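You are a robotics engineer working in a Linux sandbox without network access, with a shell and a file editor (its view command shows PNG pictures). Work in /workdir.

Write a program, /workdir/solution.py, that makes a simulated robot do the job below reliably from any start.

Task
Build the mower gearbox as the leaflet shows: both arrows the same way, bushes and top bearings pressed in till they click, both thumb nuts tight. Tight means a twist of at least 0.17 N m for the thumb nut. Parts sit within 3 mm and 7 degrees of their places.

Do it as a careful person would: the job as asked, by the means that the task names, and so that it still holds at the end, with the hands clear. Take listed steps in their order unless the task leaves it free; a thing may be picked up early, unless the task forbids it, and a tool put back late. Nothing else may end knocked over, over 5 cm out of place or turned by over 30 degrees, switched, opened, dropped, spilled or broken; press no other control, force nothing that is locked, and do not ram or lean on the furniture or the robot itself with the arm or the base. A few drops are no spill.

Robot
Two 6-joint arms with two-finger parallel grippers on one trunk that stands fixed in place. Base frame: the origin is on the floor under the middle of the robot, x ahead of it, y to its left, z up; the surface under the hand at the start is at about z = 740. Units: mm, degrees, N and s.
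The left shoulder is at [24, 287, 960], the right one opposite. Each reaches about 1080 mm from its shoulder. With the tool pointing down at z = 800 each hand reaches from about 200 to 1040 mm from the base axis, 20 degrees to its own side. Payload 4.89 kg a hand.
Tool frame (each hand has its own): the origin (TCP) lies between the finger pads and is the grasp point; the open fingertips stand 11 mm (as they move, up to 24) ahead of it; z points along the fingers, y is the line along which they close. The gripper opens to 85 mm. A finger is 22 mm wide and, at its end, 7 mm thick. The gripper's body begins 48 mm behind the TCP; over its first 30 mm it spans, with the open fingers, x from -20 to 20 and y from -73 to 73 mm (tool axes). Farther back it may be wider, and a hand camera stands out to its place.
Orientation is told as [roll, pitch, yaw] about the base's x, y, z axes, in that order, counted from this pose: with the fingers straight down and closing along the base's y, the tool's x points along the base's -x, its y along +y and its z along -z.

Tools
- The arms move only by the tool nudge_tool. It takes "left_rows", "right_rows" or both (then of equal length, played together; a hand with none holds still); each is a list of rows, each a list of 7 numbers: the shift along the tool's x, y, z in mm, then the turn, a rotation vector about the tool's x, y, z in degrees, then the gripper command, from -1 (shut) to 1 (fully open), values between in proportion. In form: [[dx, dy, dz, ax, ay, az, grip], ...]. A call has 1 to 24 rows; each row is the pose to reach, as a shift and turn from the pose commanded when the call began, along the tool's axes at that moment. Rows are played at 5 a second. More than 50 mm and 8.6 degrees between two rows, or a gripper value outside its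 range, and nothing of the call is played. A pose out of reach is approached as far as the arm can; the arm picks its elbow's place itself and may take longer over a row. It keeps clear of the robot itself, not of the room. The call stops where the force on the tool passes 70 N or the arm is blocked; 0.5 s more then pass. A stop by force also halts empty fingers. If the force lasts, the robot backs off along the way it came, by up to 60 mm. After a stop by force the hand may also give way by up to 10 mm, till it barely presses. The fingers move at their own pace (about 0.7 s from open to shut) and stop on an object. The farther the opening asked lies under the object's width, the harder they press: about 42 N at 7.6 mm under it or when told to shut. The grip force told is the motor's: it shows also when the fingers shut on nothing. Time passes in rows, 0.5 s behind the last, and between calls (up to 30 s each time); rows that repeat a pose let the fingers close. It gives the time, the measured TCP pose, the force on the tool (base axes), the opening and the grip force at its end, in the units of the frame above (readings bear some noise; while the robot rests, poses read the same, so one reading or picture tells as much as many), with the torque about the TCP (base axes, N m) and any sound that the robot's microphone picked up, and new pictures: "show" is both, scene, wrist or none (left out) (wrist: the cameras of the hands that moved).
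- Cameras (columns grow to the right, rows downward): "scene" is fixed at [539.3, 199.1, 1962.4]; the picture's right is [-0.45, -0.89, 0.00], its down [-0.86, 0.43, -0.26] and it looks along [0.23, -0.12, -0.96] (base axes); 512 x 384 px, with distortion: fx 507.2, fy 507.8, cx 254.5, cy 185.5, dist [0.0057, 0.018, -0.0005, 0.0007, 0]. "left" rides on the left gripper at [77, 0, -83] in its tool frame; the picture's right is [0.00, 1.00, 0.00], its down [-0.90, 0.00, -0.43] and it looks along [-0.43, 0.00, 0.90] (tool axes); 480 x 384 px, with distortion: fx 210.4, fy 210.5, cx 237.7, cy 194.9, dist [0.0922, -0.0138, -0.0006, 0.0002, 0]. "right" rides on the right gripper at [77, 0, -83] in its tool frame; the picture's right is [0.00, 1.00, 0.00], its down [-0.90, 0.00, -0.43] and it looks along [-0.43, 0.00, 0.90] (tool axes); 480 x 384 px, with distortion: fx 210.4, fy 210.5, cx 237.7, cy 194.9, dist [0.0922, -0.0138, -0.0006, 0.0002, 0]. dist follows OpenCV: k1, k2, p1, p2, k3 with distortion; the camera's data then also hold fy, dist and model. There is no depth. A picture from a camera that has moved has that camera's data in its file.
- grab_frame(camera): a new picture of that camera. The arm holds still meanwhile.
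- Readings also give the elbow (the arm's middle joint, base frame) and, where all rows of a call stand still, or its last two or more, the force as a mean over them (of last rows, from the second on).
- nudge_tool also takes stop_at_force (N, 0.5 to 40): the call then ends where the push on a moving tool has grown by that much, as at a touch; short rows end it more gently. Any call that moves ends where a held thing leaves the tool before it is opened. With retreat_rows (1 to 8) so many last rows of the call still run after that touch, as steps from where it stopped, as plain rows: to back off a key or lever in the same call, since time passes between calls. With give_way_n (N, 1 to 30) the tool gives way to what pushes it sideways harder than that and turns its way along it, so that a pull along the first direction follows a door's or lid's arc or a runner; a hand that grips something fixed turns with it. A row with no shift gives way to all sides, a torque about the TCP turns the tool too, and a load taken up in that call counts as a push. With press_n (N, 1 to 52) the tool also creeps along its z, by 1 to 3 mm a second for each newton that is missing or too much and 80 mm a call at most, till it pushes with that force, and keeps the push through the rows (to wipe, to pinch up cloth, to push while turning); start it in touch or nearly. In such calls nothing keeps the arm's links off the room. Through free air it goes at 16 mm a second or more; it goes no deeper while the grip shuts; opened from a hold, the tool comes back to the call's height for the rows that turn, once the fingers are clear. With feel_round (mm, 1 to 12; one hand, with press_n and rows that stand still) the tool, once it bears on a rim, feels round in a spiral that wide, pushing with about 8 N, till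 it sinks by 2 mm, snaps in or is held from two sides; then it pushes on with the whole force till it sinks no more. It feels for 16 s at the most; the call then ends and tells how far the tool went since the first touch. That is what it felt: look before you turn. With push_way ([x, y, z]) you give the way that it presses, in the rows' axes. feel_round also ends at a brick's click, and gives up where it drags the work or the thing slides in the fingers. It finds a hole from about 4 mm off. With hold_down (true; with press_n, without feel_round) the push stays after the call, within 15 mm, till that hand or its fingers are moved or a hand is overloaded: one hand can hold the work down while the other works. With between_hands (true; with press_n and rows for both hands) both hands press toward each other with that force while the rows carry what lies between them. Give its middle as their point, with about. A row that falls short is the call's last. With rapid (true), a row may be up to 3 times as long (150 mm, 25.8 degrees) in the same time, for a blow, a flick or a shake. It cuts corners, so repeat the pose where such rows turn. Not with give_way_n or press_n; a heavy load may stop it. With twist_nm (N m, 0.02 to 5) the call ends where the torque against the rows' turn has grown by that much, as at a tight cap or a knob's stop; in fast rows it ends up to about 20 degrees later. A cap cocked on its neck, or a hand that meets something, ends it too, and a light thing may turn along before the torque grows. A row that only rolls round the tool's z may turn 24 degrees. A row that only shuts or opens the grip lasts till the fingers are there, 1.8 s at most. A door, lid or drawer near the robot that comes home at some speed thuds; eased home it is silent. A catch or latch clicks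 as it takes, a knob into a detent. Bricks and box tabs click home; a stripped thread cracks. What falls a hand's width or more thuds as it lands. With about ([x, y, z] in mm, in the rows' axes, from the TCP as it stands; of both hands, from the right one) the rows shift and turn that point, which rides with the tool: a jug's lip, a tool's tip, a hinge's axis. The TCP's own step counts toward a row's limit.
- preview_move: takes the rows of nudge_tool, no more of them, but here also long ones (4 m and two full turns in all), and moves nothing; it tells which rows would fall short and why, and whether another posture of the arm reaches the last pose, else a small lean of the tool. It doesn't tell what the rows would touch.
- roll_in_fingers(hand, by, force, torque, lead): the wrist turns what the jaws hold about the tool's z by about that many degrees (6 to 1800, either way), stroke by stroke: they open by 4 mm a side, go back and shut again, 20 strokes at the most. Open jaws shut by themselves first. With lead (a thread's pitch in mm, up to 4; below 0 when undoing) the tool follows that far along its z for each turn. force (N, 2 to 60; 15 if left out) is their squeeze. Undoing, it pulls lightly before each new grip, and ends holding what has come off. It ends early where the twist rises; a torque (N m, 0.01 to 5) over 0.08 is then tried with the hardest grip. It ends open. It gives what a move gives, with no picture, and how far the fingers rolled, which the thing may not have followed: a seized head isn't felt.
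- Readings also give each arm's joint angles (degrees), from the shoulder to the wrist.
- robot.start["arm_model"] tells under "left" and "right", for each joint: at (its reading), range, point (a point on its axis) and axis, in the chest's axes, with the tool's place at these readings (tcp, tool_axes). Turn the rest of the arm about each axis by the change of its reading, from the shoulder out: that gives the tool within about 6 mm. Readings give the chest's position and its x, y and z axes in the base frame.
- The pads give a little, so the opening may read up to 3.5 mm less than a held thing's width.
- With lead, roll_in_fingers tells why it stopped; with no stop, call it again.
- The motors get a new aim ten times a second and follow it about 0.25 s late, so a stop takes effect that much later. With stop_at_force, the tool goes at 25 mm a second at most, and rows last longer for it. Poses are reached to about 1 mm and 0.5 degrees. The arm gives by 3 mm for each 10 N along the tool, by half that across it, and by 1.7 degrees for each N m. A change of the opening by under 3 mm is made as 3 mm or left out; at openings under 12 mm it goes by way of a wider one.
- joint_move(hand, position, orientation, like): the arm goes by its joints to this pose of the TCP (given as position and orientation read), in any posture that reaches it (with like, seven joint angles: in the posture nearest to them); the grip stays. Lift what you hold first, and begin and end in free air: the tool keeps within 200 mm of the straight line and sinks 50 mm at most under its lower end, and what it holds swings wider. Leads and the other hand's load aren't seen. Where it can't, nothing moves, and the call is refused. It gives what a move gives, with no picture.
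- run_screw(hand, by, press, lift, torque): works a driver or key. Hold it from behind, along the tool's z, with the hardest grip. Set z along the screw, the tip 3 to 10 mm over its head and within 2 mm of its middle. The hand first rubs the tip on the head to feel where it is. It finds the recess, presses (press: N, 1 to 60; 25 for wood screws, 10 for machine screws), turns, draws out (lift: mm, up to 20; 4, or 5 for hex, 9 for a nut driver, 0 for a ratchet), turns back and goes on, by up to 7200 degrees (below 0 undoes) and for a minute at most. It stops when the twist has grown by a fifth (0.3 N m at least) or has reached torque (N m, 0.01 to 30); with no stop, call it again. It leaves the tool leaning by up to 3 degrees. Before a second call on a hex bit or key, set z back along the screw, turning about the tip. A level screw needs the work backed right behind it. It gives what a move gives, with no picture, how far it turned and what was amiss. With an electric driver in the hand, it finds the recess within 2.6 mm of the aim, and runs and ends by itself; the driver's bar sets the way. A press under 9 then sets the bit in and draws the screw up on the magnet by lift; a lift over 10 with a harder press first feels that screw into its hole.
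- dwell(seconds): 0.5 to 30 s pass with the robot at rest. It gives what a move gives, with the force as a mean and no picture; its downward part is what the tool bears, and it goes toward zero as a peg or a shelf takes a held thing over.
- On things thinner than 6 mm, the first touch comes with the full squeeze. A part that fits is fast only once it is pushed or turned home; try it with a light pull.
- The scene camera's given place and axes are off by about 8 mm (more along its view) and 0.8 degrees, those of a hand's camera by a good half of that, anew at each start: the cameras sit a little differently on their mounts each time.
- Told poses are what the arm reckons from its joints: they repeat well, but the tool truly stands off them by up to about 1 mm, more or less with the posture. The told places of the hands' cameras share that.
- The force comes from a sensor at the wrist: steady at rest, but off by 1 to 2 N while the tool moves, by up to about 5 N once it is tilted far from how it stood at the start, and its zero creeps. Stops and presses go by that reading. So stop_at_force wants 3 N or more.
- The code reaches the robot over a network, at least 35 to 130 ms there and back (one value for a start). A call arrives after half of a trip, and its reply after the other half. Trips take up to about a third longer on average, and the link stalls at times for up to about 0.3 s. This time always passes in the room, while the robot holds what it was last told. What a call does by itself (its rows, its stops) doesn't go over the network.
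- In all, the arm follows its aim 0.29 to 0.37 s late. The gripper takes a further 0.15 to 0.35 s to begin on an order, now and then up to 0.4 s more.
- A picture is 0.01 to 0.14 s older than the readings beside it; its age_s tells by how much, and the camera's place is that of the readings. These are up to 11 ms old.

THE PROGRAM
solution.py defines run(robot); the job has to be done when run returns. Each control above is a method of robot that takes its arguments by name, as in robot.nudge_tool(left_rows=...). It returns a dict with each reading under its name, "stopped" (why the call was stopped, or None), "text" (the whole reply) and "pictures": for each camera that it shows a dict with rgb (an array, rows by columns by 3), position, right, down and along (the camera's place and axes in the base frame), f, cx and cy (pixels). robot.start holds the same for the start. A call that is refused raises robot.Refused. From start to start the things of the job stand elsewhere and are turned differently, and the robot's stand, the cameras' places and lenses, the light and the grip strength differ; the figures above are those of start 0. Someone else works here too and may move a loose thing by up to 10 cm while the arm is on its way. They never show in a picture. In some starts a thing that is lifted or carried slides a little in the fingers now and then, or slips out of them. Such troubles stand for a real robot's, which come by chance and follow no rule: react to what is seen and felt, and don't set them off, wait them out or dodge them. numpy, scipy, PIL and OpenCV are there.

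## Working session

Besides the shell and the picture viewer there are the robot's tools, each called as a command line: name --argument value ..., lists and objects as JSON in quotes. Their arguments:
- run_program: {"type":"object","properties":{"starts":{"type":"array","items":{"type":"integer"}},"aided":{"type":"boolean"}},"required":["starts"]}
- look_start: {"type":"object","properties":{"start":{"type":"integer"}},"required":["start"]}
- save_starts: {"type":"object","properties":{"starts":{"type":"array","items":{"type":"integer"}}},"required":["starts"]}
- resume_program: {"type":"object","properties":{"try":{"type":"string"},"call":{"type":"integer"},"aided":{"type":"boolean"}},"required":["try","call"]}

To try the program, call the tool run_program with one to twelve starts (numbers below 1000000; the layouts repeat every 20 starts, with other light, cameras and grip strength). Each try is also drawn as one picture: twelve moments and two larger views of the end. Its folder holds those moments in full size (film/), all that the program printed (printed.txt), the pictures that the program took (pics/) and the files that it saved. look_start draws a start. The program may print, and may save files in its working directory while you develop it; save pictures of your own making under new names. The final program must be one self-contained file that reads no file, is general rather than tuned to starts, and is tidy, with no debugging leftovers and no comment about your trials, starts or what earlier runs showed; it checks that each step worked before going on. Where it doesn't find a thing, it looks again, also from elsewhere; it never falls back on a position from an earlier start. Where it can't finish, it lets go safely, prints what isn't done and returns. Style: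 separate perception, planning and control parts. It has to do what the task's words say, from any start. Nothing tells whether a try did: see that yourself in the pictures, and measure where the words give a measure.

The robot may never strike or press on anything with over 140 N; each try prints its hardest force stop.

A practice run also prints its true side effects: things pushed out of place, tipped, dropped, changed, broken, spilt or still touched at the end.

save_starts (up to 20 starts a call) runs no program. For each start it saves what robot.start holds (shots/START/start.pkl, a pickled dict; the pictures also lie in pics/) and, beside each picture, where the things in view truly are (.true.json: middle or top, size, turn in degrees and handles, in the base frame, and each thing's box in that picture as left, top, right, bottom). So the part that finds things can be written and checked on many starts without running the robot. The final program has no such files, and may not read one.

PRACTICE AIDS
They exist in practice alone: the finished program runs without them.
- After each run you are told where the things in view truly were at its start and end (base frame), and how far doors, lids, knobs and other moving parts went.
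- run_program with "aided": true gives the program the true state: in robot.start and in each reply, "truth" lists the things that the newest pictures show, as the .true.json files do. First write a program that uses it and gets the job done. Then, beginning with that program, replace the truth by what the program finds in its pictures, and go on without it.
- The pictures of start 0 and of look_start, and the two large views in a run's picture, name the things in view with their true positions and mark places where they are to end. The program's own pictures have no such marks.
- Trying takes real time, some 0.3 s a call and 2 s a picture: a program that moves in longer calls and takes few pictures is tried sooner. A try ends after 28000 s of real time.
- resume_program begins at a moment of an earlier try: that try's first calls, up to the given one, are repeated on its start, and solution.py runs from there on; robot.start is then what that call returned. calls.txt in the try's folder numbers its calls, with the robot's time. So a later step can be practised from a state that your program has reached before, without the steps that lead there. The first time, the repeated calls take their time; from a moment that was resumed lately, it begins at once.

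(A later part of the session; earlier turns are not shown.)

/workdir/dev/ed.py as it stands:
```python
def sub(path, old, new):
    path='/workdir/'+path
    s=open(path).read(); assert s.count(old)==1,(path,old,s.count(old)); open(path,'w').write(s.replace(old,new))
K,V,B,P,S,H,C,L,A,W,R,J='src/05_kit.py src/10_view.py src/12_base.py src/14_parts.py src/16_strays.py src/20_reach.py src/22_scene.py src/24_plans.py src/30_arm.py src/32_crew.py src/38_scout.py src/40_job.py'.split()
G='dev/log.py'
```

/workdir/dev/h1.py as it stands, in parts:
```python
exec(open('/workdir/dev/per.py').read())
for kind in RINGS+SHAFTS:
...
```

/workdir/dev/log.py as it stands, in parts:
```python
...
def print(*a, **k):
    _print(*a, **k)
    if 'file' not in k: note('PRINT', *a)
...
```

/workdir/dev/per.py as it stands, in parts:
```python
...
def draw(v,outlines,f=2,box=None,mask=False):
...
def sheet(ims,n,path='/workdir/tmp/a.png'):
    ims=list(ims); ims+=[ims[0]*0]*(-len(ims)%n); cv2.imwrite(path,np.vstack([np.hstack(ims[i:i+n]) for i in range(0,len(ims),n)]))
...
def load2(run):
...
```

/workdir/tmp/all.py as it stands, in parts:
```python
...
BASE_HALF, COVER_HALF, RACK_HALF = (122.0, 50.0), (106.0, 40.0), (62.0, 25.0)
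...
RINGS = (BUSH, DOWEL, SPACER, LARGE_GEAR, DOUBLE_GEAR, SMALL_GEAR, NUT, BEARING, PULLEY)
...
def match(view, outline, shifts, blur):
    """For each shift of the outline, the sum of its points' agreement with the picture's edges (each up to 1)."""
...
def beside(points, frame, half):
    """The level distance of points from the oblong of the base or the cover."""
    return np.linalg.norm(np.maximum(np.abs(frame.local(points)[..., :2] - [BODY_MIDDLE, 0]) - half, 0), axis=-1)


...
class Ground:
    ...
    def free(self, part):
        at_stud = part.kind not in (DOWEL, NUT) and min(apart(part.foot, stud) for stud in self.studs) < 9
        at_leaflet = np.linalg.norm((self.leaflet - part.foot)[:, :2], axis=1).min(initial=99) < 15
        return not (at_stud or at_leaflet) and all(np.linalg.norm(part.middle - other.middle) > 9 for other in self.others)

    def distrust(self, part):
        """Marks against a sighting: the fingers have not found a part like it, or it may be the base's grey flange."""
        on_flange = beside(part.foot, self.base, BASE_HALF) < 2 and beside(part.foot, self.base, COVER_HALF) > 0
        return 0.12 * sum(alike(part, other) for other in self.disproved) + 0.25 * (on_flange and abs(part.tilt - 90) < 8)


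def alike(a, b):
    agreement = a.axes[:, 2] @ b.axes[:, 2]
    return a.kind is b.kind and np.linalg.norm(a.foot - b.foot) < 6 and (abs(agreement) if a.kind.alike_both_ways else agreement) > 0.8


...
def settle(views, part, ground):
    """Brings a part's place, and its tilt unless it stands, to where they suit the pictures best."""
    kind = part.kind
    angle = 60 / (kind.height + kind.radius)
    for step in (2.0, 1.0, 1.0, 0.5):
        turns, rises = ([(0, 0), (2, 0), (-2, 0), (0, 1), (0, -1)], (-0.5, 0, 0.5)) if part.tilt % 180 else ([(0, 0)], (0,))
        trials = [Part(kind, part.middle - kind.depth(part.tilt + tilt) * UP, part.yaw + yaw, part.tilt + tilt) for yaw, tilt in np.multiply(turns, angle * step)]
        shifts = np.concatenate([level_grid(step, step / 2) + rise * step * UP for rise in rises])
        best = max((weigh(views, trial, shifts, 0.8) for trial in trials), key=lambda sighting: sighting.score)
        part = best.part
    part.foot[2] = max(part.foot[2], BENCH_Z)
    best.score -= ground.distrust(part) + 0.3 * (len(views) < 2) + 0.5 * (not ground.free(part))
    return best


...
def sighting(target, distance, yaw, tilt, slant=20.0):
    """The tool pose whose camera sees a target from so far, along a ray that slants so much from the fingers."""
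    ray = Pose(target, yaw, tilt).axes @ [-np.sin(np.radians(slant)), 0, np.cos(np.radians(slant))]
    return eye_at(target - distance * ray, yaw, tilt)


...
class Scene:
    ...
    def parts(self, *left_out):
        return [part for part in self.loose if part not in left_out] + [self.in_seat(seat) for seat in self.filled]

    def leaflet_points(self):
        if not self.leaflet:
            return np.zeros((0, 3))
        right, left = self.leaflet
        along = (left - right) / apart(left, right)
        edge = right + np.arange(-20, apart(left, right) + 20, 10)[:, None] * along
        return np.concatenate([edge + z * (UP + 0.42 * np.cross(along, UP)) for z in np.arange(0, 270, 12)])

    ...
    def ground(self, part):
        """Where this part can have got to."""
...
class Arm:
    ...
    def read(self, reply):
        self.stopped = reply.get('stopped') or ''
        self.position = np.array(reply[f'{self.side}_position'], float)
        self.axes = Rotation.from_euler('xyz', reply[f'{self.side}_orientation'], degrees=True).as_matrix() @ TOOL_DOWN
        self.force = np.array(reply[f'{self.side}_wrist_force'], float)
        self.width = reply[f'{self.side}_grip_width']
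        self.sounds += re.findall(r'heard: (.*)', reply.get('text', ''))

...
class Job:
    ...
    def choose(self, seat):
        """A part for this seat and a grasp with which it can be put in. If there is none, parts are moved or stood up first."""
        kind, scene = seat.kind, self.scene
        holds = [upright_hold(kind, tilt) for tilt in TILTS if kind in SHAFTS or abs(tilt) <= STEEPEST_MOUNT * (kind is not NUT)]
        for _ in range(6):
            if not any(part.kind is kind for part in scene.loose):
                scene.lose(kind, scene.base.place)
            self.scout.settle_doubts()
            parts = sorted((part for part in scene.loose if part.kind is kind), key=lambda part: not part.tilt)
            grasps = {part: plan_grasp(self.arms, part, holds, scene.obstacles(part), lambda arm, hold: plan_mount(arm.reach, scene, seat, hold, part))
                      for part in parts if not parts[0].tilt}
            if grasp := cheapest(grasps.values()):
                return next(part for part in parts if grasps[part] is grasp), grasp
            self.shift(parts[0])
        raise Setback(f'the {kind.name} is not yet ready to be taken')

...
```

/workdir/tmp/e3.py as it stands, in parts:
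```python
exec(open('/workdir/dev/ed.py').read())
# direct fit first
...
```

View /workdir/tmp/a.png

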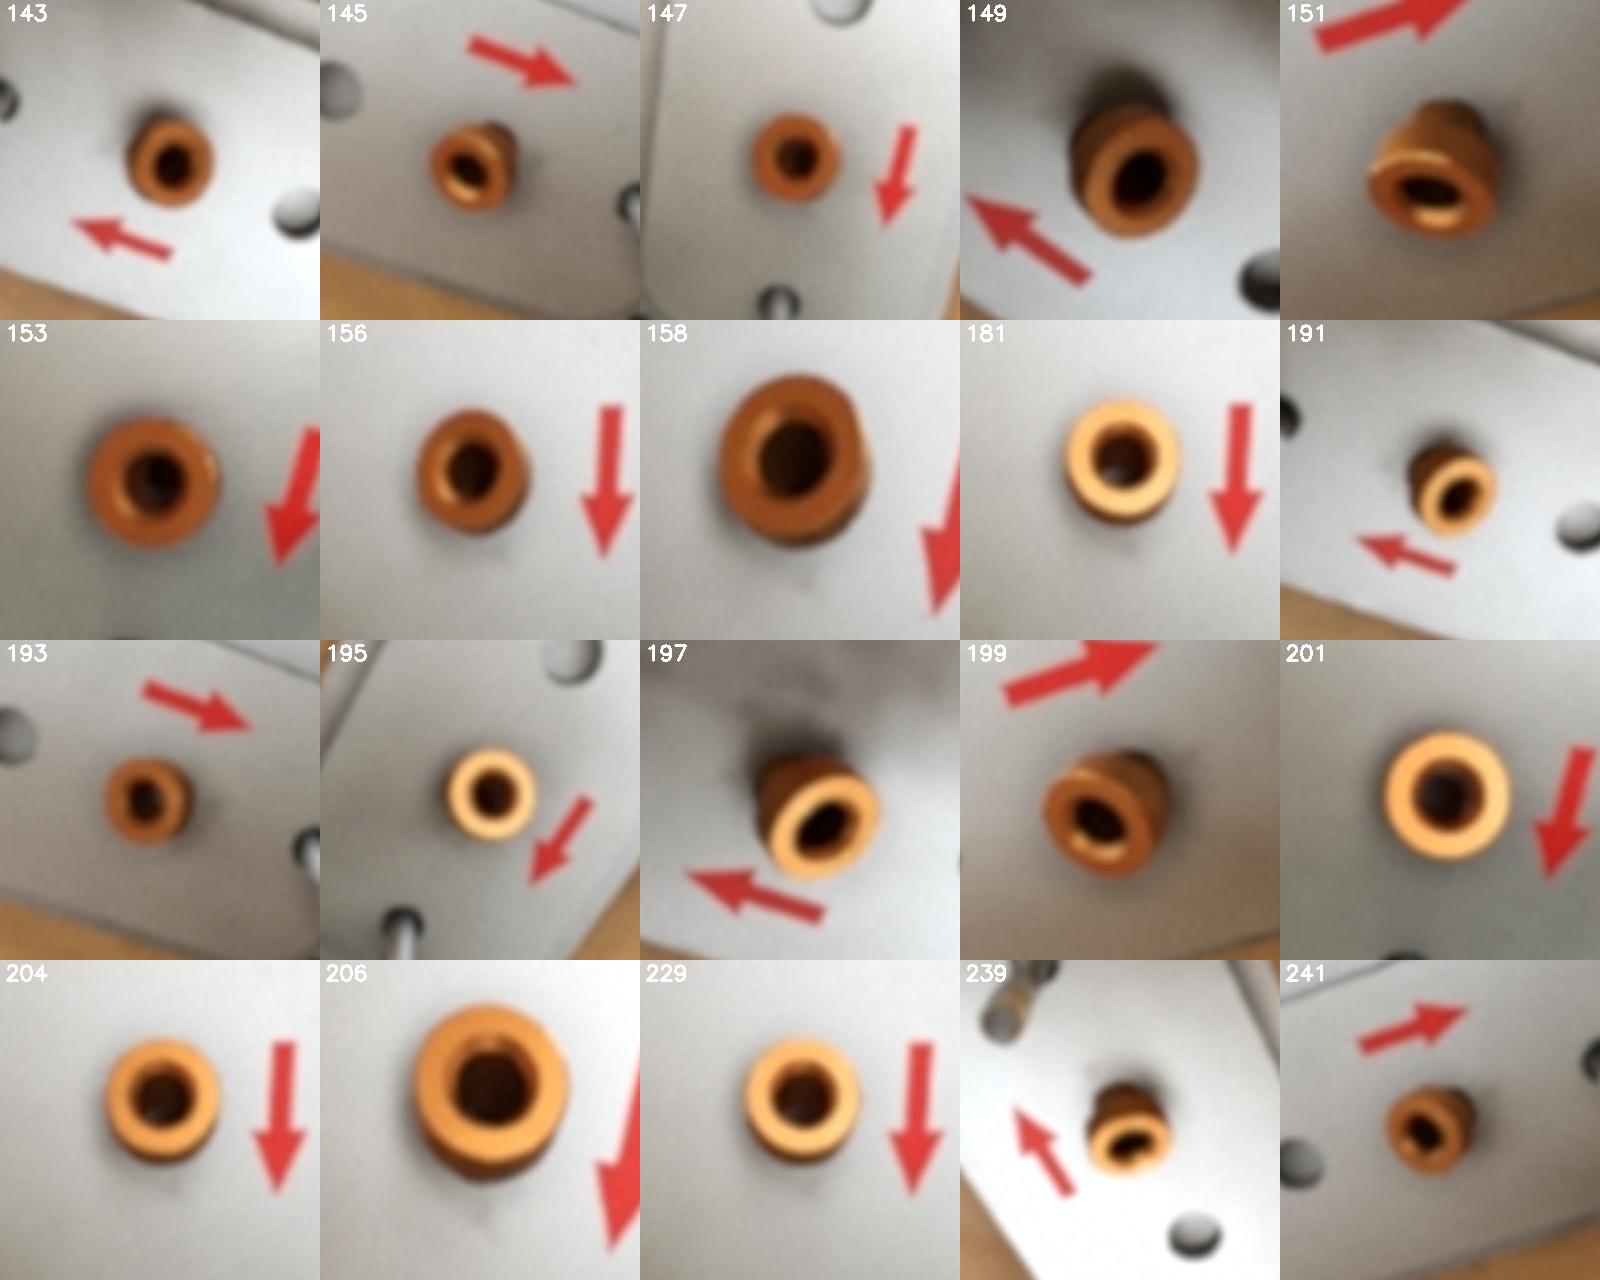

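```bash
cd /workdir; cat > tmp/e.py <<'E'
exec(open('/workdir/dev/ed.py').read())
sub(J,"key=lambda part: not part.tilt)","key=lambda part: not scene.astray(part))")
sub(J,"for part in parts if not parts[0].tilt}","for part in parts if not scene.astray(parts[0])}")
sub(J,"If there is none, parts are moved or stood up first.","Parts are first moved or stood up where that is needed.")
sub(C,"    def leaflet_points(self):",'''    def astray(self, part):
        """Whether a loose part has fallen over, or is on the gearbox, where it may be cocked or in the way."""
        return bool(part.tilt) or beside(part.foot, self.base, BASE_HALF) < 0

    def leaflet_points(self):''')
E
python3 tmp/e.py; grep -n "def beside" -A8 src/*.py; awk '/STEP dowel/,/STEP long shaft/' runs/026_start8/notes.txt | cut -c1-260
```

```text
src/12_base.py:28:def beside(points, frame, half):
src/12_base.py-29-    """The level distance of points from the oblong of the base or the cover."""
src/12_base.py-30-    return np.linalg.norm(np.maximum(np.abs(frame.local(points)[..., :2] - [BODY_MIDDLE, 0]) - half, 0), axis=-1)
src/12_base.py-31-
src/12_base.py-32-
src/12_base.py-33-def level_pose(values):
src/12_base.py-34-    return values[:3], attitude(values[3])
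src/12_base.py-35-
src/12_base.py-36-
[199 338] STEP dowel cpu 41
[202 342]   body [773.86  27.94 740.  ] 93.43 moved [-0.21 -0.09  0.  ] -0.08 0.83 166
[204 344]   locate dowel [683.43 287.68 740.  ] moved [-0.35  0.34  0.  ]
[207 350]   picked left dowel yaw 90 tilt 0 lean 0 w 11.6 [0.1 0.6 0.5] tips 12.7
[210 356] FORCED SLIP dowel foot [729.55 192.67 778.6 ] w 0.0
[213 360] PRINT dowel: the dowel has slipped out of the fingers
[220 372]   strays dowel 3 last [729.55 192.77 740.  ] [('dowel [708.1 236.  740. ] yaw 0 tilt 0', 0.73, 1.49), ('dowel [715.8 265.8 740. ] yaw 104 tilt 85', 0.37, 0.93), ('dowel [667.8 312.  740. ] yaw 20 tilt 80', 0.38, 0.93)]
[226 387]   examined 3 dowel [708.1 236.  740. ] yaw 0 tilt 0 0.84 1.59 truth ([708.0, 236.0, 751.0], 0)
[229 390]   body [774.34  27.98 739.97] 93.5 moved [ 0.48  0.04 -0.03] 0.06 0.84 167
[231 393]   locate dowel [708.33 236.25 740.  ] moved [0.28 0.23 0.  ]
[234 399]   picked left dowel yaw 116 tilt 0 lean 0 w 11.6 [0.6 0.  0.7] tips 13.1
[238 407]   lowered 86.7 end 2.5 yaw 93 F [-1.6 -0.8  1.4] w 11.6
[240 409]   lowered 86.5 end 2.5 yaw 93 F [0.  0.2 0.2] w 11.6
[243 418]   lowered 7.0 end 2.5 yaw 93 F [-0.2  0.2  1.3] w 11.6
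[245 420] STEP dowel cpu 47
[247 422]   body [774.14  28.17 740.3 ] 93.44 moved [-0.2   0.19  0.3 ] -0.06 0.66 231
[249 427]   locate dowel [801.7  210.04 740.  ] moved [ 1.14 -0.31  0.  ]
[252 433]   picked left dowel yaw -156 tilt 0 lean 0 w 12.0 [0.3 0.1 0.6] tips 13.1
[254 440]    !! left nudge_tool [784.5, -12.2, 825.0] [0.1, 0.9, -0.3] 0.0 [] stopped in row 22 (left hand): the held thing left the tool []
[257 444] PRINT dowel: the dowel has slipped out of the fingers
[264 456]   strays dowel 3 last [784.72 -11.92 740.  ] [('dowel [777.5   2.2 759.2] yaw -6 tilt 90', 0.53, 0.82), ('dowel [629.   53.2 740. ] yaw 94 tilt 92', 0.23, 0.83), ('dowel [738.8  68.2 755.4] yaw 94 tilt 94', 0.23, 0.63)]
[270 470]   examined 3 dowel [776.8   2.  757.1] yaw -9 tilt 92 0.5 0.78 truth ([776.0, 2.0, 764.0], 90)
[276 482]   examined 3 dowel [625.8  52.5 740. ] yaw 91 tilt 94 0.21 0.81 truth ([768.0, 114.0, 758.0], 0)
[327 550]   strays dowel 24 last [784.72 -11.92 740.  ] [('dowel [776.5   2.6 757.8] yaw 173 tilt 89', 0.53, 0.78), ('dowel [737.8  69.5 755.5] yaw 96 tilt 89', 0.23, 0.63)]
[333 568]   examined 3 dowel [737.   67.8 753.1] yaw 96 tilt 82 0.21 0.58 truth ([768.0, 114.0, 758.0], 0)
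[339 580]   strays dowel 3 last [784.72 -11.92 740.  ] [('dowel [777.5   2.2 759.2] yaw -6 tilt 90', 0.55, 0.83), ('dowel [629.   53.8 740. ] yaw 96 tilt 95', 0.24, 0.83), ('dowel [738.5  69.2 754.9] yaw 94 tilt 94', 0.24, 0.63)]
[346 600]   examined 3 dowel [ 787.  -238.5  740. ] yaw 44 tilt 85 0.21 0.63 truth ([776.0, 2.0, 764.0], 90)
[352 612]   examined 3 dowel [ 766.8 -218.2  740. ] yaw 56 tilt 82 0.29 0.65 truth ([776.0, 2.0, 764.0], 90)
[359 625] PRINT dowel: the fingers did not find the dowel
[366 635]   strays dowel 3 last [625.75  52.5  740.  ] [('dowel [777.    1.2 755.3] yaw -4 tilt 92', 0.79, 0.89), ('dowel [624.5  53.2 740. ] yaw 94 tilt 88', 0.27, 0.79), ('dowel [ 862.2 -104.8  740. ] yaw 156 tilt 85', 0.44, 0.83)]
[372 652]   examined 3 dowel [775.    1.5 757.9] yaw -9 tilt 87 0.5 0.79 truth ([776.0, 2.0, 764.0], 90)
[378 664]   examined 3 dowel [623.8  52.5 740. ] yaw 76 tilt 89 0.17 0.69 truth ([768.0, 114.0, 758.0], 0)
[427 729]   strays dowel 24 last [625.75  52.5  740.  ] [('dowel [775.5   1.5 756.2] yaw -6 tilt 90', 0.58, 0.88), ('dowel [626.8  53.8 740. ] yaw 98 tilt 92', 0.25, 0.74), ('dowel [585.5  47.8 740. ] yaw 89 tilt 90', 0.22, 0.6)]
[434 747]   examined 3 dowel [574.5  55.  740. ] yaw 89 tilt 90 0.11 0.25 truth ([768.0, 114.0, 758.0], 0)
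[434 747]   examined 24 dowel [1049.8 -677.2  740. ] yaw -6 tilt 78 0.38 0.68 truth ([776.0, 2.0, 764.0], 90)
[440 760]   strays dowel 3 last [625.75  52.5  740.  ] [('dowel [626.5  53.2 740. ] yaw 100 tilt 88', 0.31, 0.82), ('dowel [857.8 152.  740. ] yaw 0 tilt 0', 0.24, 0.77), ('dowel [631.   23.8 740. ] yaw 114 tilt 84', 0.17, 0.65)]
[446 776]   examined 3 dowel [855.  139.8 740.2] yaw 1 tilt 90 0.05 0.18 truth ([768.0, 114.0, 758.0], 0)
[452 787]   examined 3 dowel [630.5  22.2 740. ] yaw 102 tilt 99 0.17 0.62 truth ([776.0, 2.0, 764.0], 90)
[457 798]   picked left dowel yaw 96 tilt 0 lean 87 w 24.0 [0.5 0.2 0.2] tips 0.7
[461 808]   lowered -0.1 end -3.5 yaw 87 F [0.2 0.4 0.3] w 24.0
[463 811]   set down [ 741. -174.  740.] 87 0
[470 823]   strays dowel 3 last [ 741. -174.  740.] [('dowel [ 737.8 -183.   740. ] yaw 162 tilt 99', 0.58, 1.48), ('dowel [ 773. -270.  740.] yaw 89 tilt 87', 0.23, 0.76), ('dowel [ 624.8 -177.2  740. ] yaw 76 tilt 98', 0.23, 0.72)]
[477 843]   examined 3 dowel [ 738.2 -183.2  740. ] yaw 162 tilt 90 0.59 1.51 truth ([738.0, -183.0, 746.0], 90)
[481 852]   picked right dowel yaw 342 tilt 38.0 lean 90 w 11.6 [-1.3 -3.3  4.8] tips -0.1
[485 862]   lowered 0.1 end -3.5 yaw -32 F [-0.2  2.6  2. ] w 11.6
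[487 864]   set down [ 729. -186.  740.] -32 -52
[494 874]   strays dowel 3 last [ 729. -186.  740.] [('dowel [ 725.2 -184.5  740. ] yaw 0 tilt 0', 0.81, 1.61), ('dowel [ 774.2 -273.   740. ] yaw 36 tilt 98', 0.28, 0.84), ('dowel [ 623.8 -177.   740. ] yaw 86 tilt 90', 0.19, 0.71)]
[500 889]   examined 3 dowel [ 725.  -184.2  740. ] yaw 0 tilt 0 0.82 1.58 truth ([725.0, -184.0, 751.0], 0)
[503 893]   body [773.13  27.4  740.17] 93.45 moved [-1.02 -0.77  0.17] 0.02 0.71 248
[505 896]   locate dowel [ 724.66 -184.77  740.  ] moved [-0.34 -0.52  0.  ]
[508 902]   picked right dowel yaw 84 tilt 0 lean 0 w 11.6 [ 0.4 -0.4  0.4] tips 12.9
[513 916]   lowered 7.0 end 2.5 yaw 93 F [-2.9 -2.3  1.2] w 11.6
[515 918] STEP long shaft cpu 107
```

```bash
cd /workdir; sed -i 's/beside(part.foot, self.base, BASE_HALF) < 0/beside(part.foot, self.base, BASE_HALF) < 2/' src/22_scene.py; ls -lt dev | head -30; cat > tmp/v1.py <<'E'
exec(open('/workdir/dev/per.py').read())
vs,c=load2('026_start8')
sel=[v for v in vs if 257<v.call<277]
ims=[]
for v in sel:
    im=draw(v,[],4,((776,2,764) if v.call<271 else (626,52,746),40))
    cv2.putText(im,str(v.call),(5,20),0,0.7,(255,255,255),2)
    ims.append(im)
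sheet(ims[:20],5)
E
python3 tmp/v1.py
```

```text
total 220
-rw-r--r-- 1 agent agent 1547 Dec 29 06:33 slip.py
-rw-r--r-- 1 agent agent 3312 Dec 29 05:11 rec.py
-rw-r--r-- 1 agent agent  524 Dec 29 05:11 h1.py
-rw-r--r-- 1 agent agent 4291 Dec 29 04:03 mock.py
-rw-r--r-- 1 agent agent  398 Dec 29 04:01 ed.py
-rw-r--r-- 1 agent agent  936 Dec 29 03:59 d9.py
-rw-r--r-- 1 agent agent 1229 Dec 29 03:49 d4.py
-rw-r--r-- 1 agent agent 6455 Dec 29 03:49 log.py
-rw-r--r-- 1 agent agent 1213 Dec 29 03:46 e1.py
-rw-r--r-- 1 agent agent  752 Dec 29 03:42 d8.py
-rw-r--r-- 1 agent agent 1011 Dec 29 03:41 d7.py
-rw-r--r-- 1 agent agent  891 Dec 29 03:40 d6.py
-rw-r--r-- 1 agent agent  487 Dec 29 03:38 d5.py
-rw-r--r-- 1 agent agent  854 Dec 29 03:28 d3.py
-rw-r--r-- 1 agent agent  379 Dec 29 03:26 d2.py
-rw-r--r-- 1 agent agent  654 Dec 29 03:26 d1.py
-rw-r--r-- 1 agent agent 1378 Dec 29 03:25 d0.py
-rwxr-xr-x 1 agent agent  209 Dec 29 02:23 b.sh
-rw-r--r-- 1 agent agent 3070 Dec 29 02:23 drop.py
-rw-r--r-- 1 agent agent  570 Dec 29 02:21 s2.py
-rw-r--r-- 1 agent agent 1463 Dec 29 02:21 s1.py
-rw-r--r-- 1 agent agent 1156 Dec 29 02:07 f6.py
-rw-r--r-- 1 agent agent 1216 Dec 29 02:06 f4.py
-rw-r--r-- 1 agent agent 1027 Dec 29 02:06 p5.py
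-rw-r--r-- 1 agent agent 1242 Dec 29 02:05 p6.py
-rw-r--r-- 1 agent agent  744 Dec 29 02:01 p4.py
-rw-r--r-- 1 agent agent 1121 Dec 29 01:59 p3.py
-rw-r--r-- 1 agent agent  583 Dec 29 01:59 p2.py
-rw-r--r-- 1 agent agent  990 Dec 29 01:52 p1.py
```

View /workdir/tmp/a.png

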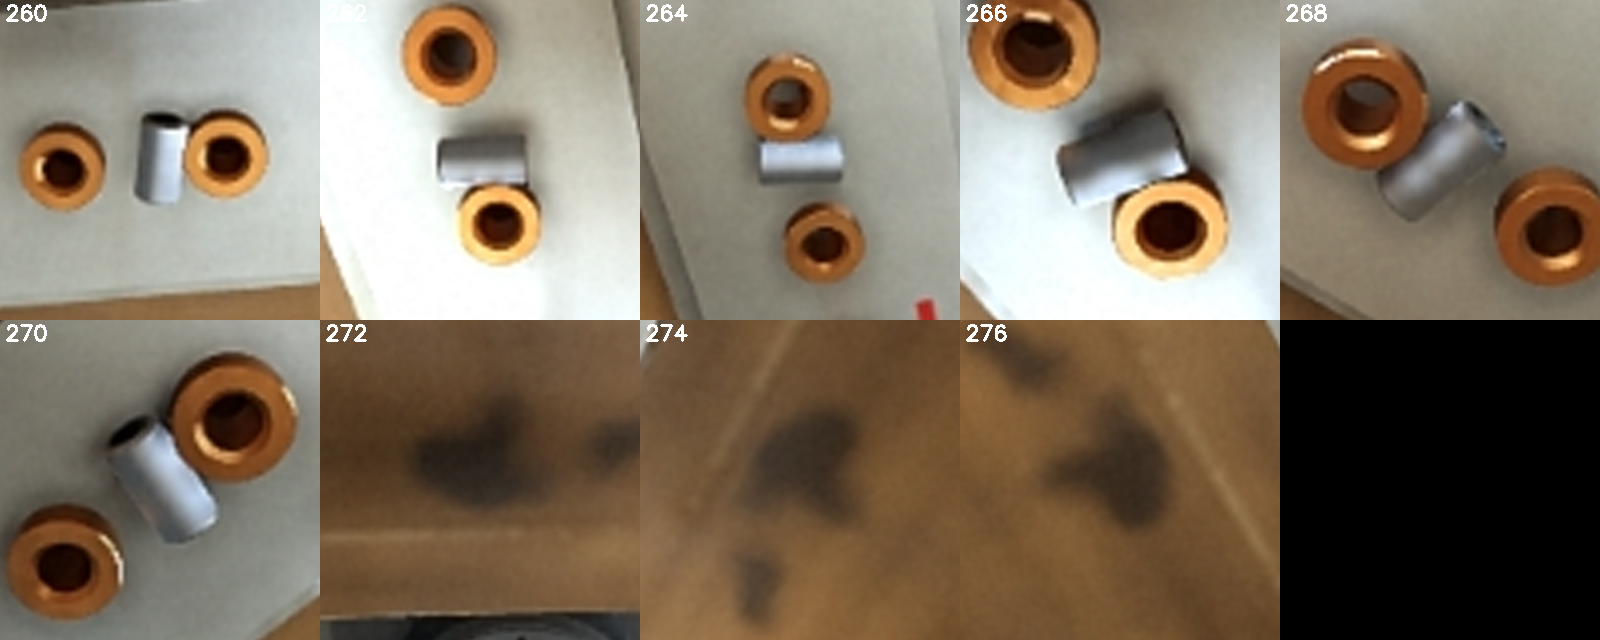

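```bash
cd /workdir; cat > tmp/st.py <<'E'
import re,glob,numpy as np
rows=[]
for f in sorted(glob.glob('runs/02[3-9]_*/notes.txt')):
    for l in open(f):
        m=re.match(r'\[(\d+) .*examined (\d+) (.*?) \[(.*?)\] yaw (\S+) tilt (\S+) (\S+) (\S+) truth \(\[(.*?)\], (\d+)\)',l)
        if m:
            p=np.array(m[4].split(),float); t=np.array(m[9].split(','),float)
            rows.append((np.hypot(*(p-t)[:2])<8,float(m[7]),float(m[8]),m[3],p[2],m[6],m[10],f[5:17],m[1],m[2]))
for ok in (True,False):
    print('TRUE' if ok else 'FALSE')
    for r in sorted([r for r in rows if r[0]==ok],key=lambda r:r[2]):
        if not ok or r[2]<1.3: print(r[1:])
print(len(rows))
E
python3 tmp/st.py; cat dev/e1.py dev/d9.py
```

```text
TRUE
(0.5, 0.78, 'dowel', np.float64(757.1), '92', '90', '026_start8/n', '270', '3')
(0.5, 0.79, 'dowel', np.float64(757.9), '87', '90', '026_start8/n', '372', '3')
(0.46, 0.91, 'long shaft', np.float64(740.0), '74', '104', '024_start0/n', '272', '3')
(0.13, 0.93, 'top bearing', np.float64(740.2), '74', '0', '025_start7/n', '789', '3')
(0.75, 0.98, 'dowel', np.float64(766.0), '0', '0', '025_start0/n', '320', '3')
(0.46, 1.07, 'small gear', np.float64(740.0), '127', '126', '025_start0/n', '557', '3')
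(0.68, 1.1, 'double gear', np.float64(740.0), '0', '0', '025_start2/n', '761', '3')
(0.6, 1.1, 'dowel', np.float64(740.1), '72', '114', '025_start3/n', '307', '3')
(0.4, 1.23, 'short shaft', np.float64(746.0), '0', '0', '025_start1/n', '313', '3')
(0.48, 1.29, 'short shaft', np.float64(740.0), '0', '0', '026_start12/', '267', '3')
FALSE
(-0.01, 0.02, 'short shaft', np.float64(740.0), '0', '0', '025_start5/n', '461', '3')
(0.16, 0.18, 'dowel', np.float64(740.0), '88', '0', '025_start0/n', '390', '3')
(0.05, 0.18, 'dowel', np.float64(740.2), '90', '0', '026_start8/n', '446', '3')
(0.11, 0.25, 'dowel', np.float64(740.0), '90', '0', '026_start8/n', '434', '3')
(0.23, 0.28, 'short shaft', np.float64(740.7), '58', '90', '025_start2/n', '527', '3')
(0.14, 0.47, 'dowel', np.float64(755.8), '91', '0', '025_start0/n', '383', '3')
(0.1, 0.49, 'small gear', np.float64(747.0), '0', '0', '025_start2/n', '808', '3')
(0.22, 0.57, 'small gear', np.float64(758.6), '109', '0', '025_start2/n', '801', '3')
(0.21, 0.58, 'dowel', np.float64(753.1), '82', '0', '026_start8/n', '333', '3')
(0.34, 0.6, 'small gear', np.float64(765.8), '92', '126', '025_start0/n', '551', '3')
(0.17, 0.62, 'dowel', np.float64(740.0), '99', '90', '026_start8/n', '452', '3')
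(0.21, 0.63, 'dowel', np.float64(740.0), '85', '90', '026_start8/n', '346', '3')
(0.22, 0.65, 'top bearing', np.float64(740.0), '67', '0', '025_start7/n', '566', '3')
(0.29, 0.65, 'dowel', np.float64(740.0), '82', '90', '026_start8/n', '352', '3')
(0.38, 0.68, 'dowel', np.float64(740.0), '78', '90', '026_start8/n', '434', '24')
(0.17, 0.69, 'dowel', np.float64(740.0), '89', '0', '026_start8/n', '378', '3')
(0.24, 0.7, 'top bearing', np.float64(740.0), '91', '0', '025_start7/n', '685', '3')
(0.24, 0.71, 'top bearing', np.float64(740.0), '92', '0', '025_start7/n', '782', '3')
(0.58, 0.76, 'short shaft', np.float64(766.0), '0', '0', '025_start5/n', '467', '3')
(0.46, 0.8, 'small gear', np.float64(740.0), '89', '0', '025_start2/n', '953', '3')
(0.21, 0.81, 'dowel', np.float64(740.0), '94', '0', '025_start0/n', '326', '3')
(0.47, 0.81, 'small gear', np.float64(740.0), '88', '0', '025_start2/n', '1161', '3')
(0.21, 0.81, 'dowel', np.float64(740.0), '94', '0', '026_start8/n', '276', '3')
(0.49, 0.83, 'small gear', np.float64(740.8), '96', '0', '025_start2/n', '869', '2')
(0.48, 0.83, 'small gear', np.float64(740.0), '88', '0', '025_start2/n', '1233', '3')
(0.5, 0.84, 'small gear', np.float64(740.9), '96', '0', '025_start2/n', '1165', '2')
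(0.51, 0.86, 'small gear', np.float64(740.0), '92', '0', '025_start2/n', '959', '3')
(0.52, 0.88, 'small gear', np.float64(740.0), '92', '0', '025_start2/n', '1105', '3')
(0.54, 0.89, 'small gear', np.float64(740.0), '92', '0', '025_start2/n', '1089', '3')
(0.54, 0.9, 'small gear', np.float64(740.0), '92', '0', '025_start2/n', '1239', '3')
(0.54, 0.92, 'small gear', np.float64(740.0), '92', '0', '025_start2/n', '865', '3')
(0.55, 0.92, 'small gear', np.float64(740.0), '112', '0', '025_start2/n', '896', '2')
(0.54, 0.92, 'small gear', np.float64(740.0), '92', '0', '025_start2/n', '1023', '3')
(0.5, 0.93, 'small gear', np.float64(740.0), '95', '0', '025_start2/n', '1176', '2')
(0.49, 0.93, 'top bearing', np.float64(740.0), '96', '0', '025_start7/n', '879', '3')
(0.48, 0.95, 'long shaft', np.float64(744.0), '90', '104', '024_start0/n', '278', '3')
(0.56, 0.95, 'small gear', np.float64(740.0), '117', '0', '025_start2/n', '1171', '3')
(0.43, 0.96, 'top bearing', np.float64(742.6), '93', '0', '025_start7/n', '899', '3')
(0.44, 0.96, 'top bearing', np.float64(744.0), '55', '0', '025_start7/n', '1045', '24')
(0.44, 0.97, 'short shaft', np.float64(740.0), '91', '90', '025_start2/n', '521', '3')
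(0.54, 0.97, 'top bearing', np.float64(740.0), '85', '0', '025_start7/n', '712', '3')
(0.43, 0.97, 'top bearing', np.float64(744.0), '53', '0', '025_start7/n', '762', '24')
(0.44, 0.98, 'top bearing', np.float64(740.0), '101', '0', '025_start7/n', '962', '3')
(0.45, 0.99, 'top bearing', np.float64(740.0), '84', '0', '025_start7/n', '853', '3')
(0.51, 0.99, 'top bearing', np.float64(741.2), '81', '0', '025_start7/n', '1064', '3')
(0.51, 0.99, 'top bearing', np.float64(740.0), '97', '0', '025_start7/n', '1121', '3')
(0.48, 1.0, 'top bearing', np.float64(740.0), '76', '0', '025_start7/n', '705', '3')
(0.6, 1.01, 'small gear', np.float64(740.0), '110', '0', '025_start2/n', '1083', '2')
(0.49, 1.01, 'top bearing', np.float64(740.0), '84', '0', '025_start7/n', '846', '3')
(0.54, 1.01, 'top bearing', np.float64(740.0), '95', '0', '025_start7/n', '905', '3')
(0.58, 1.01, 'top bearing', np.float64(740.0), '93', '0', '025_start7/n', '981', '3')
(0.48, 1.01, 'top bearing', np.float64(740.0), '97', '0', '025_start7/n', '1045', '3')
(0.5, 1.01, 'top bearing', np.float64(740.0), '82', '0', '025_start7/n', '1057', '3')
(0.51, 1.01, 'top bearing', np.float64(740.0), '84', '0', '025_start7/n', '1128', '3')
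(0.52, 1.02, 'small gear', np.float64(740.0), '113', '0', '025_start2/n', '970', '2')
(0.6, 1.03, 'small gear', np.float64(740.0), '108', '0', '025_start2/n', '1099', '4')
(0.25, 1.03, 'short shaft', np.float64(740.0), '0', '0', '025_start5/n', '615', '3')
(0.58, 1.04, 'small gear', np.float64(741.0), '92', '0', '025_start2/n', '891', '3')
(0.51, 1.04, 'small gear', np.float64(740.0), '113', '0', '025_start2/n', '1028', '2')
(0.56, 1.04, 'top bearing', np.float64(740.0), '94', '0', '025_start7/n', '647', '3')
(0.6, 1.04, 'top bearing', np.float64(740.0), '85', '0', '025_start7/n', '769', '3')
(0.57, 1.04, 'top bearing', np.float64(740.0), '94', '0', '025_start7/n', '987', '3')
(0.51, 1.05, 'small gear', np.float64(740.0), '89', '0', '025_start2/n', '1001', '3')
(0.5, 1.05, 'short shaft', np.float64(741.5), '91', '0', '025_start5/n', '585', '3')
(0.54, 1.05, 'short shaft', np.float64(741.3), '90', '0', '025_start5/n', '621', '3')
(0.5, 1.05, 'short shaft', np.float64(740.8), '91', '0', '025_start5/n', '633', '3')
(0.57, 1.05, 'top bearing', np.float64(740.0), '94', '0', '025_start7/n', '666', '3')
(0.56, 1.07, 'small gear', np.float64(740.0), '90', '0', '025_start2/n', '977', '3')
(0.52, 1.07, 'top bearing', np.float64(740.0), '80', '0', '025_start7/n', '622', '3')
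(0.52, 1.07, 'top bearing', np.float64(740.0), '80', '0', '025_start7/n', '654', '3')
(0.53, 1.08, 'top bearing', np.float64(740.6), '93', '0', '025_start7/n', '692', '3')
(0.52, 1.08, 'top bearing', np.float64(741.3), '79', '0', '025_start7/n', '885', '3')
(0.52, 1.1, 'short shaft', np.float64(740.5), '92', '0', '025_start5/n', '591', '3')
(0.55, 1.1, 'top bearing', np.float64(740.2), '81', '0', '025_start7/n', '969', '3')
(0.5, 1.14, 'short shaft', np.float64(741.5), '90', '0', '025_start5/n', '537', '3')
(0.51, 1.14, 'short shaft', np.float64(740.8), '90', '0', '025_start5/n', '645', '3')
(0.56, 1.14, 'top bearing', np.float64(740.0), '78', '0', '025_start7/n', '866', '3')
(0.6, 1.15, 'top bearing', np.float64(740.0), '85', '0', '025_start7/n', '672', '3')
(0.55, 1.16, 'small gear', np.float64(740.0), '86', '0', '025_start2/n', '1010', '4')
(0.59, 1.16, 'short shaft', np.float64(742.0), '91', '0', '025_start5/n', '573', '3')
(0.54, 1.18, 'short shaft', np.float64(741.3), '89', '0', '025_start5/n', '525', '3')
(0.54, 1.18, 'short shaft', np.float64(740.3), '91', '0', '025_start5/n', '603', '3')
(0.64, 1.19, 'small gear', np.float64(740.0), '108', '0', '025_start2/n', '885', '4')
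(0.68, 1.2, 'small gear', np.float64(741.7), '102', '0', '025_start2/n', '988', '2')
(0.62, 1.2, 'short shaft', np.float64(740.0), '89', '0', '025_start5/n', '549', '3')
(0.7, 1.21, 'long shaft', np.float64(740.0), '88', '104', '024_start0/n', '369', '2')
(0.63, 1.21, 'short shaft', np.float64(740.0), '91', '0', '025_start5/n', '561', '3')
(0.7, 1.22, 'long shaft', np.float64(740.0), '88', '104', '024_start0/n', '393', '2')
(0.71, 1.22, 'long shaft', np.float64(740.0), '88', '104', '024_start0/n', '417', '2')
(0.7, 1.22, 'long shaft', np.float64(740.0), '88', '104', '024_start0/n', '429', '2')
(0.71, 1.23, 'long shaft', np.float64(740.0), '88', '104', '024_start0/n', '334', '2')
(0.71, 1.23, 'long shaft', np.float64(740.3), '88', '104', '024_start0/n', '345', '2')
(0.72, 1.23, 'long shaft', np.float64(740.0), '87', '104', '024_start0/n', '357', '2')
(0.71, 1.23, 'long shaft', np.float64(741.0), '88', '104', '024_start0/n', '381', '2')
(0.71, 1.23, 'long shaft', np.float64(740.0), '88', '104', '024_start0/n', '405', '2')
(0.71, 1.23, 'long shaft', np.float64(740.5), '88', '104', '024_start0/n', '441', '2')
(0.71, 1.23, 'long shaft', np.float64(740.0), '87', '104', '024_start0/n', '453', '2')
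(0.61, 1.26, 'top bearing', np.float64(814.2), '77', '0', '025_start3/n', '759', '3')
(0.72, 1.31, 'small gear', np.float64(740.0), '93', '0', '025_start2/n', '875', '3')
(0.64, 1.46, 'top bearing', np.float64(740.0), '60', '0', '025_start1/n', '569', '3')
(0.81, 1.7, 'top bearing', np.float64(740.0), '180', '0', '025_start1/n', '546', '3')
(0.89, 1.78, 'top bearing', np.float64(740.0), '0', '0', '025_start1/n', '592', '3')
(0.9, 1.8, 'top bearing', np.float64(740.0), '0', '0', '025_start1/n', '654', '3')
(0.93, 1.81, 'top bearing', np.float64(740.0), '0', '0', '025_start3/n', '784', '3')
363
exec(open('/workdir/dev/d0.py').read())
cv2.setNumThreads(1)
rows=[]
for run in sorted(glob.glob('/workdir/runs/023_*'))+['/workdir/runs/021_start2','/workdir/runs/021_start6']:
    run=run.split('/')[-1]
    try: vs,c=load2(run)
    except Exception as e: print(run,e); continue
    by={v.call:v for v in vs}
    for l in open(f'/workdir/runs/{run}/notes.txt'):
        m=re.match(r'\[(\d+) \d+\]\s+locate ([a-z ]+?) (\[.*?\]|None)',l)
        if not m or int(m[1]) not in by or m[2] not in KINDS: continue
        v=by[int(m[1])]; kind=KINDS[m[2]]
        ts=[t for t in v.truth or [] if kind.name in t['name']]
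        if not ts: continue
        r=None if m[3]=='None' else np.array(m[3][1:-1].split(),float)
        t=min(ts,key=lambda t:apart(t['centre'],r if r is not None else v.tool_place))
        foot=np.r_[t['centre'][:2],746 if kind in SHAFTS else 740]
        s=weigh([v],Part(kind,foot+[2,-2,0]),level_grid(8,.5),.8)
        wrong=max(weigh([v],Part(kind,foot+d),level_grid(8,.5),.8).score for d in ([50,0,0],[-50,0,0],[0,50,0],[0,-50,0]))
        print(run[2:],kind.name,'face',r is not None and (r-foot)[:2],'whole',(s.part.foot-foot)[:2],f'a{s.agreement:.2f} s{s.score:.2f} wrong {wrong:.2f}')
exec(open('/workdir/dev/d0.py').read())
cv2.setNumThreads(2)
want={('022_start11',1),('022_start11',10),('022_start1',12),('022_start8',7),('022_start9',5),('022_start8',15)}; ims=[]
for run,n,st,wide,close in drops(sorted({w[0] for w in want})):
    if (run,n) not in want: continue
    t=st.get('truth'); kind=KINDS[st['search'][0]]
    sc=scene_of(st); part=sc.loose[st['search'][2]]; g=sc.ground(part)
    fs=find_strays(wide,kind,st['search'][1],g)
    print(run,n,kind.name,t['centre'],t['tilt'],'last',st['search'][1],[(s.part.foot,round(s.part.tilt),round(float(s.agreement),2),round(float(s.score),2)) for s in fs[:3]])
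    for p in (fs[0].part.middle,np.array(t['centre']),fs[1].part.middle):
        vv=views_on(wide,p,1); v=(vv or wide)[0]
        im=draw(v,[s.part.outline(v.eye) for s in fs[:2]],2,(p,50)); cv2.putText(im,f"{run[9:]}/{n} {len(views_on(wide,p,4))}",(2,12),0,.45,(255,255,255)); ims.append(im)
sheet(ims,6)
```

```bash
cd /workdir; cat > tmp/e.py <<'E'
exec(open('/workdir/dev/ed.py').read())
sub(S,'''    def distrust(self, part):
        """Marks against a sighting: the fingers have not found a part like it, or it may be the base's grey flange."""
        on_flange = beside(part.foot, self.base, BASE_HALF) < 2 and beside(part.foot, self.base, COVER_HALF) > 0
        return 0.12 * sum(alike(part, other) for other in self.disproved) + 0.25 * (on_flange and abs(part.tilt - 90) < 8)
''','''    def rate(self, sighting):
        """How far a sighting can be trusted. On the grey deck, a small steel part shows by its edges alone."""
        part = sighting.part
        on_deck = beside(part.foot, self.base, COVER_HALF) == 0
        like_flange = not on_deck and beside(part.foot, self.base, BASE_HALF) < 2 and abs(part.tilt - 90) < 8
        like_stain = max(0.35 - sighting.agreement, 0)
        missed = sum(alike(part, other) for other in self.disproved)
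        score = max(sighting.score, 2 * sighting.agreement * (on_deck and part.kind in RINGS))
        return score - 0.25 * like_flange - 2 * like_stain - 0.12 * missed - 0.5 * (not self.free(part))
''')
sub(S,"best.score -= ground.distrust(part) + 0.3 * (len(views) < 2) + 0.5 * (not ground.free(part))","best.score = ground.rate(best) - 0.3 * (len(views) < 2)")
E
python3 tmp/e.py; cat dev/d0.py; cat dev/d4.py
```

```text
exec(open('/workdir/dev/per.py').read())
KINDS={k.name:k for k in RINGS+SHAFTS}
def scene_of(st):
    fr=lambda f: f and Frame(*f); s=st['scene']
    sc=Scene(base=fr(s['base']),cover=fr(s['cover']),rack=fr(s['rack']),leaflet=s['leaflet'],covered=s['covered'])
    sc.loose=[Part(KINDS[n],f,y,t) for n,f,y,t in st['loose']]; sc.filled=SEATS[:st['filled']]
    return sc
def drops(runs):
    for run in runs:
        vs,cams=load2(run)
        for st in pickle.load(open(f'/workdir/runs/{run}/states.pkl','rb')):
            if 'search' not in st: continue
            n=st.get('n')
            if n is None:
                later=[v for v in vs if v.call>st['call'] and v.tag]
                if not later: continue
                n=later[0].tag[0]
            wide=[v for v in vs if v.tag and v.tag[0]==n and v.tag[2]=='wide']; close=[v for v in vs if v.tag and v.tag[0]==n and v.tag[2]=='close']
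            yield run,n,st,wide,close
RUNS=['022_start%d'%s for s in (1,3,8,9,11,15)]
if __name__=='__main__' and sys.argv[0].endswith('d0.py'):
    ims=[]
    for run,n,st,wide,close in drops(RUNS):
        t=st.get('truth')
        print(run,n,st['search'][0],len(wide),len(close),t and t['tilt'])
        if t and t['tilt'] and close and 'shaft' not in t['name']:
            for v in (close+close+close)[:3]: ims.append(draw(v,[],3,(t['centre'],25)))
    sheet(ims[:108],12)
exec(open('/workdir/dev/d0.py').read())
import os
os.environ['OMP_NUM_THREADS']='1'; cv2.setNumThreads(1)
ims=[]; sel=sys.argv[2:] 
for run,n,st,wide,close in drops([RUNS[int(c)] for c in sys.argv[1]]):
    t=st.get('truth'); kind=KINDS[st['search'][0]]
    if sel and not any(s in kind.name for s in sel): continue
    sc=scene_of(st); part=sc.loose[st['search'][2]]; g=sc.ground(part); t0=time.process_time()
    fs=find_strays(wide,kind,st['search'][1],g); t1=time.process_time()
    d=lambda s: f"{s.part.foot-[0,0,740]} y{s.part.yaw:.0f} t{s.part.tilt:.0f} a{s.agreement:.2f} s{s.score:.2f}"+(f" err {apart(s.part.foot,t['centre']):.1f}" if t else '')
    e=fs and examine(close or wide,fs[0].part,g)
    print(run[9:],n,kind.name,'T',t and t['tilt'],'|',fs and d(fs[0]),'| next',[round(float(s.score),2) for s in fs[1:3]],'| ex',len(close),e and d(e),f'{t1-t0:.1f}s',flush=True)
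    if e:
        for v in (close or wide)[:2]:
            im=cv2.resize(draw(v,[e.part.outline(v.eye)],4,(e.part.middle,(25 if kind.radius<20 and kind not in SHAFTS else 55))),(150,150),interpolation=cv2.INTER_AREA); cv2.putText(im,f"{run[9:]}/{n}",(2,12),0,.45,(255,255,255)); ims.append(im)
sheet(ims,12,f'/workdir/tmp/a{sys.argv[1]}.png')
```

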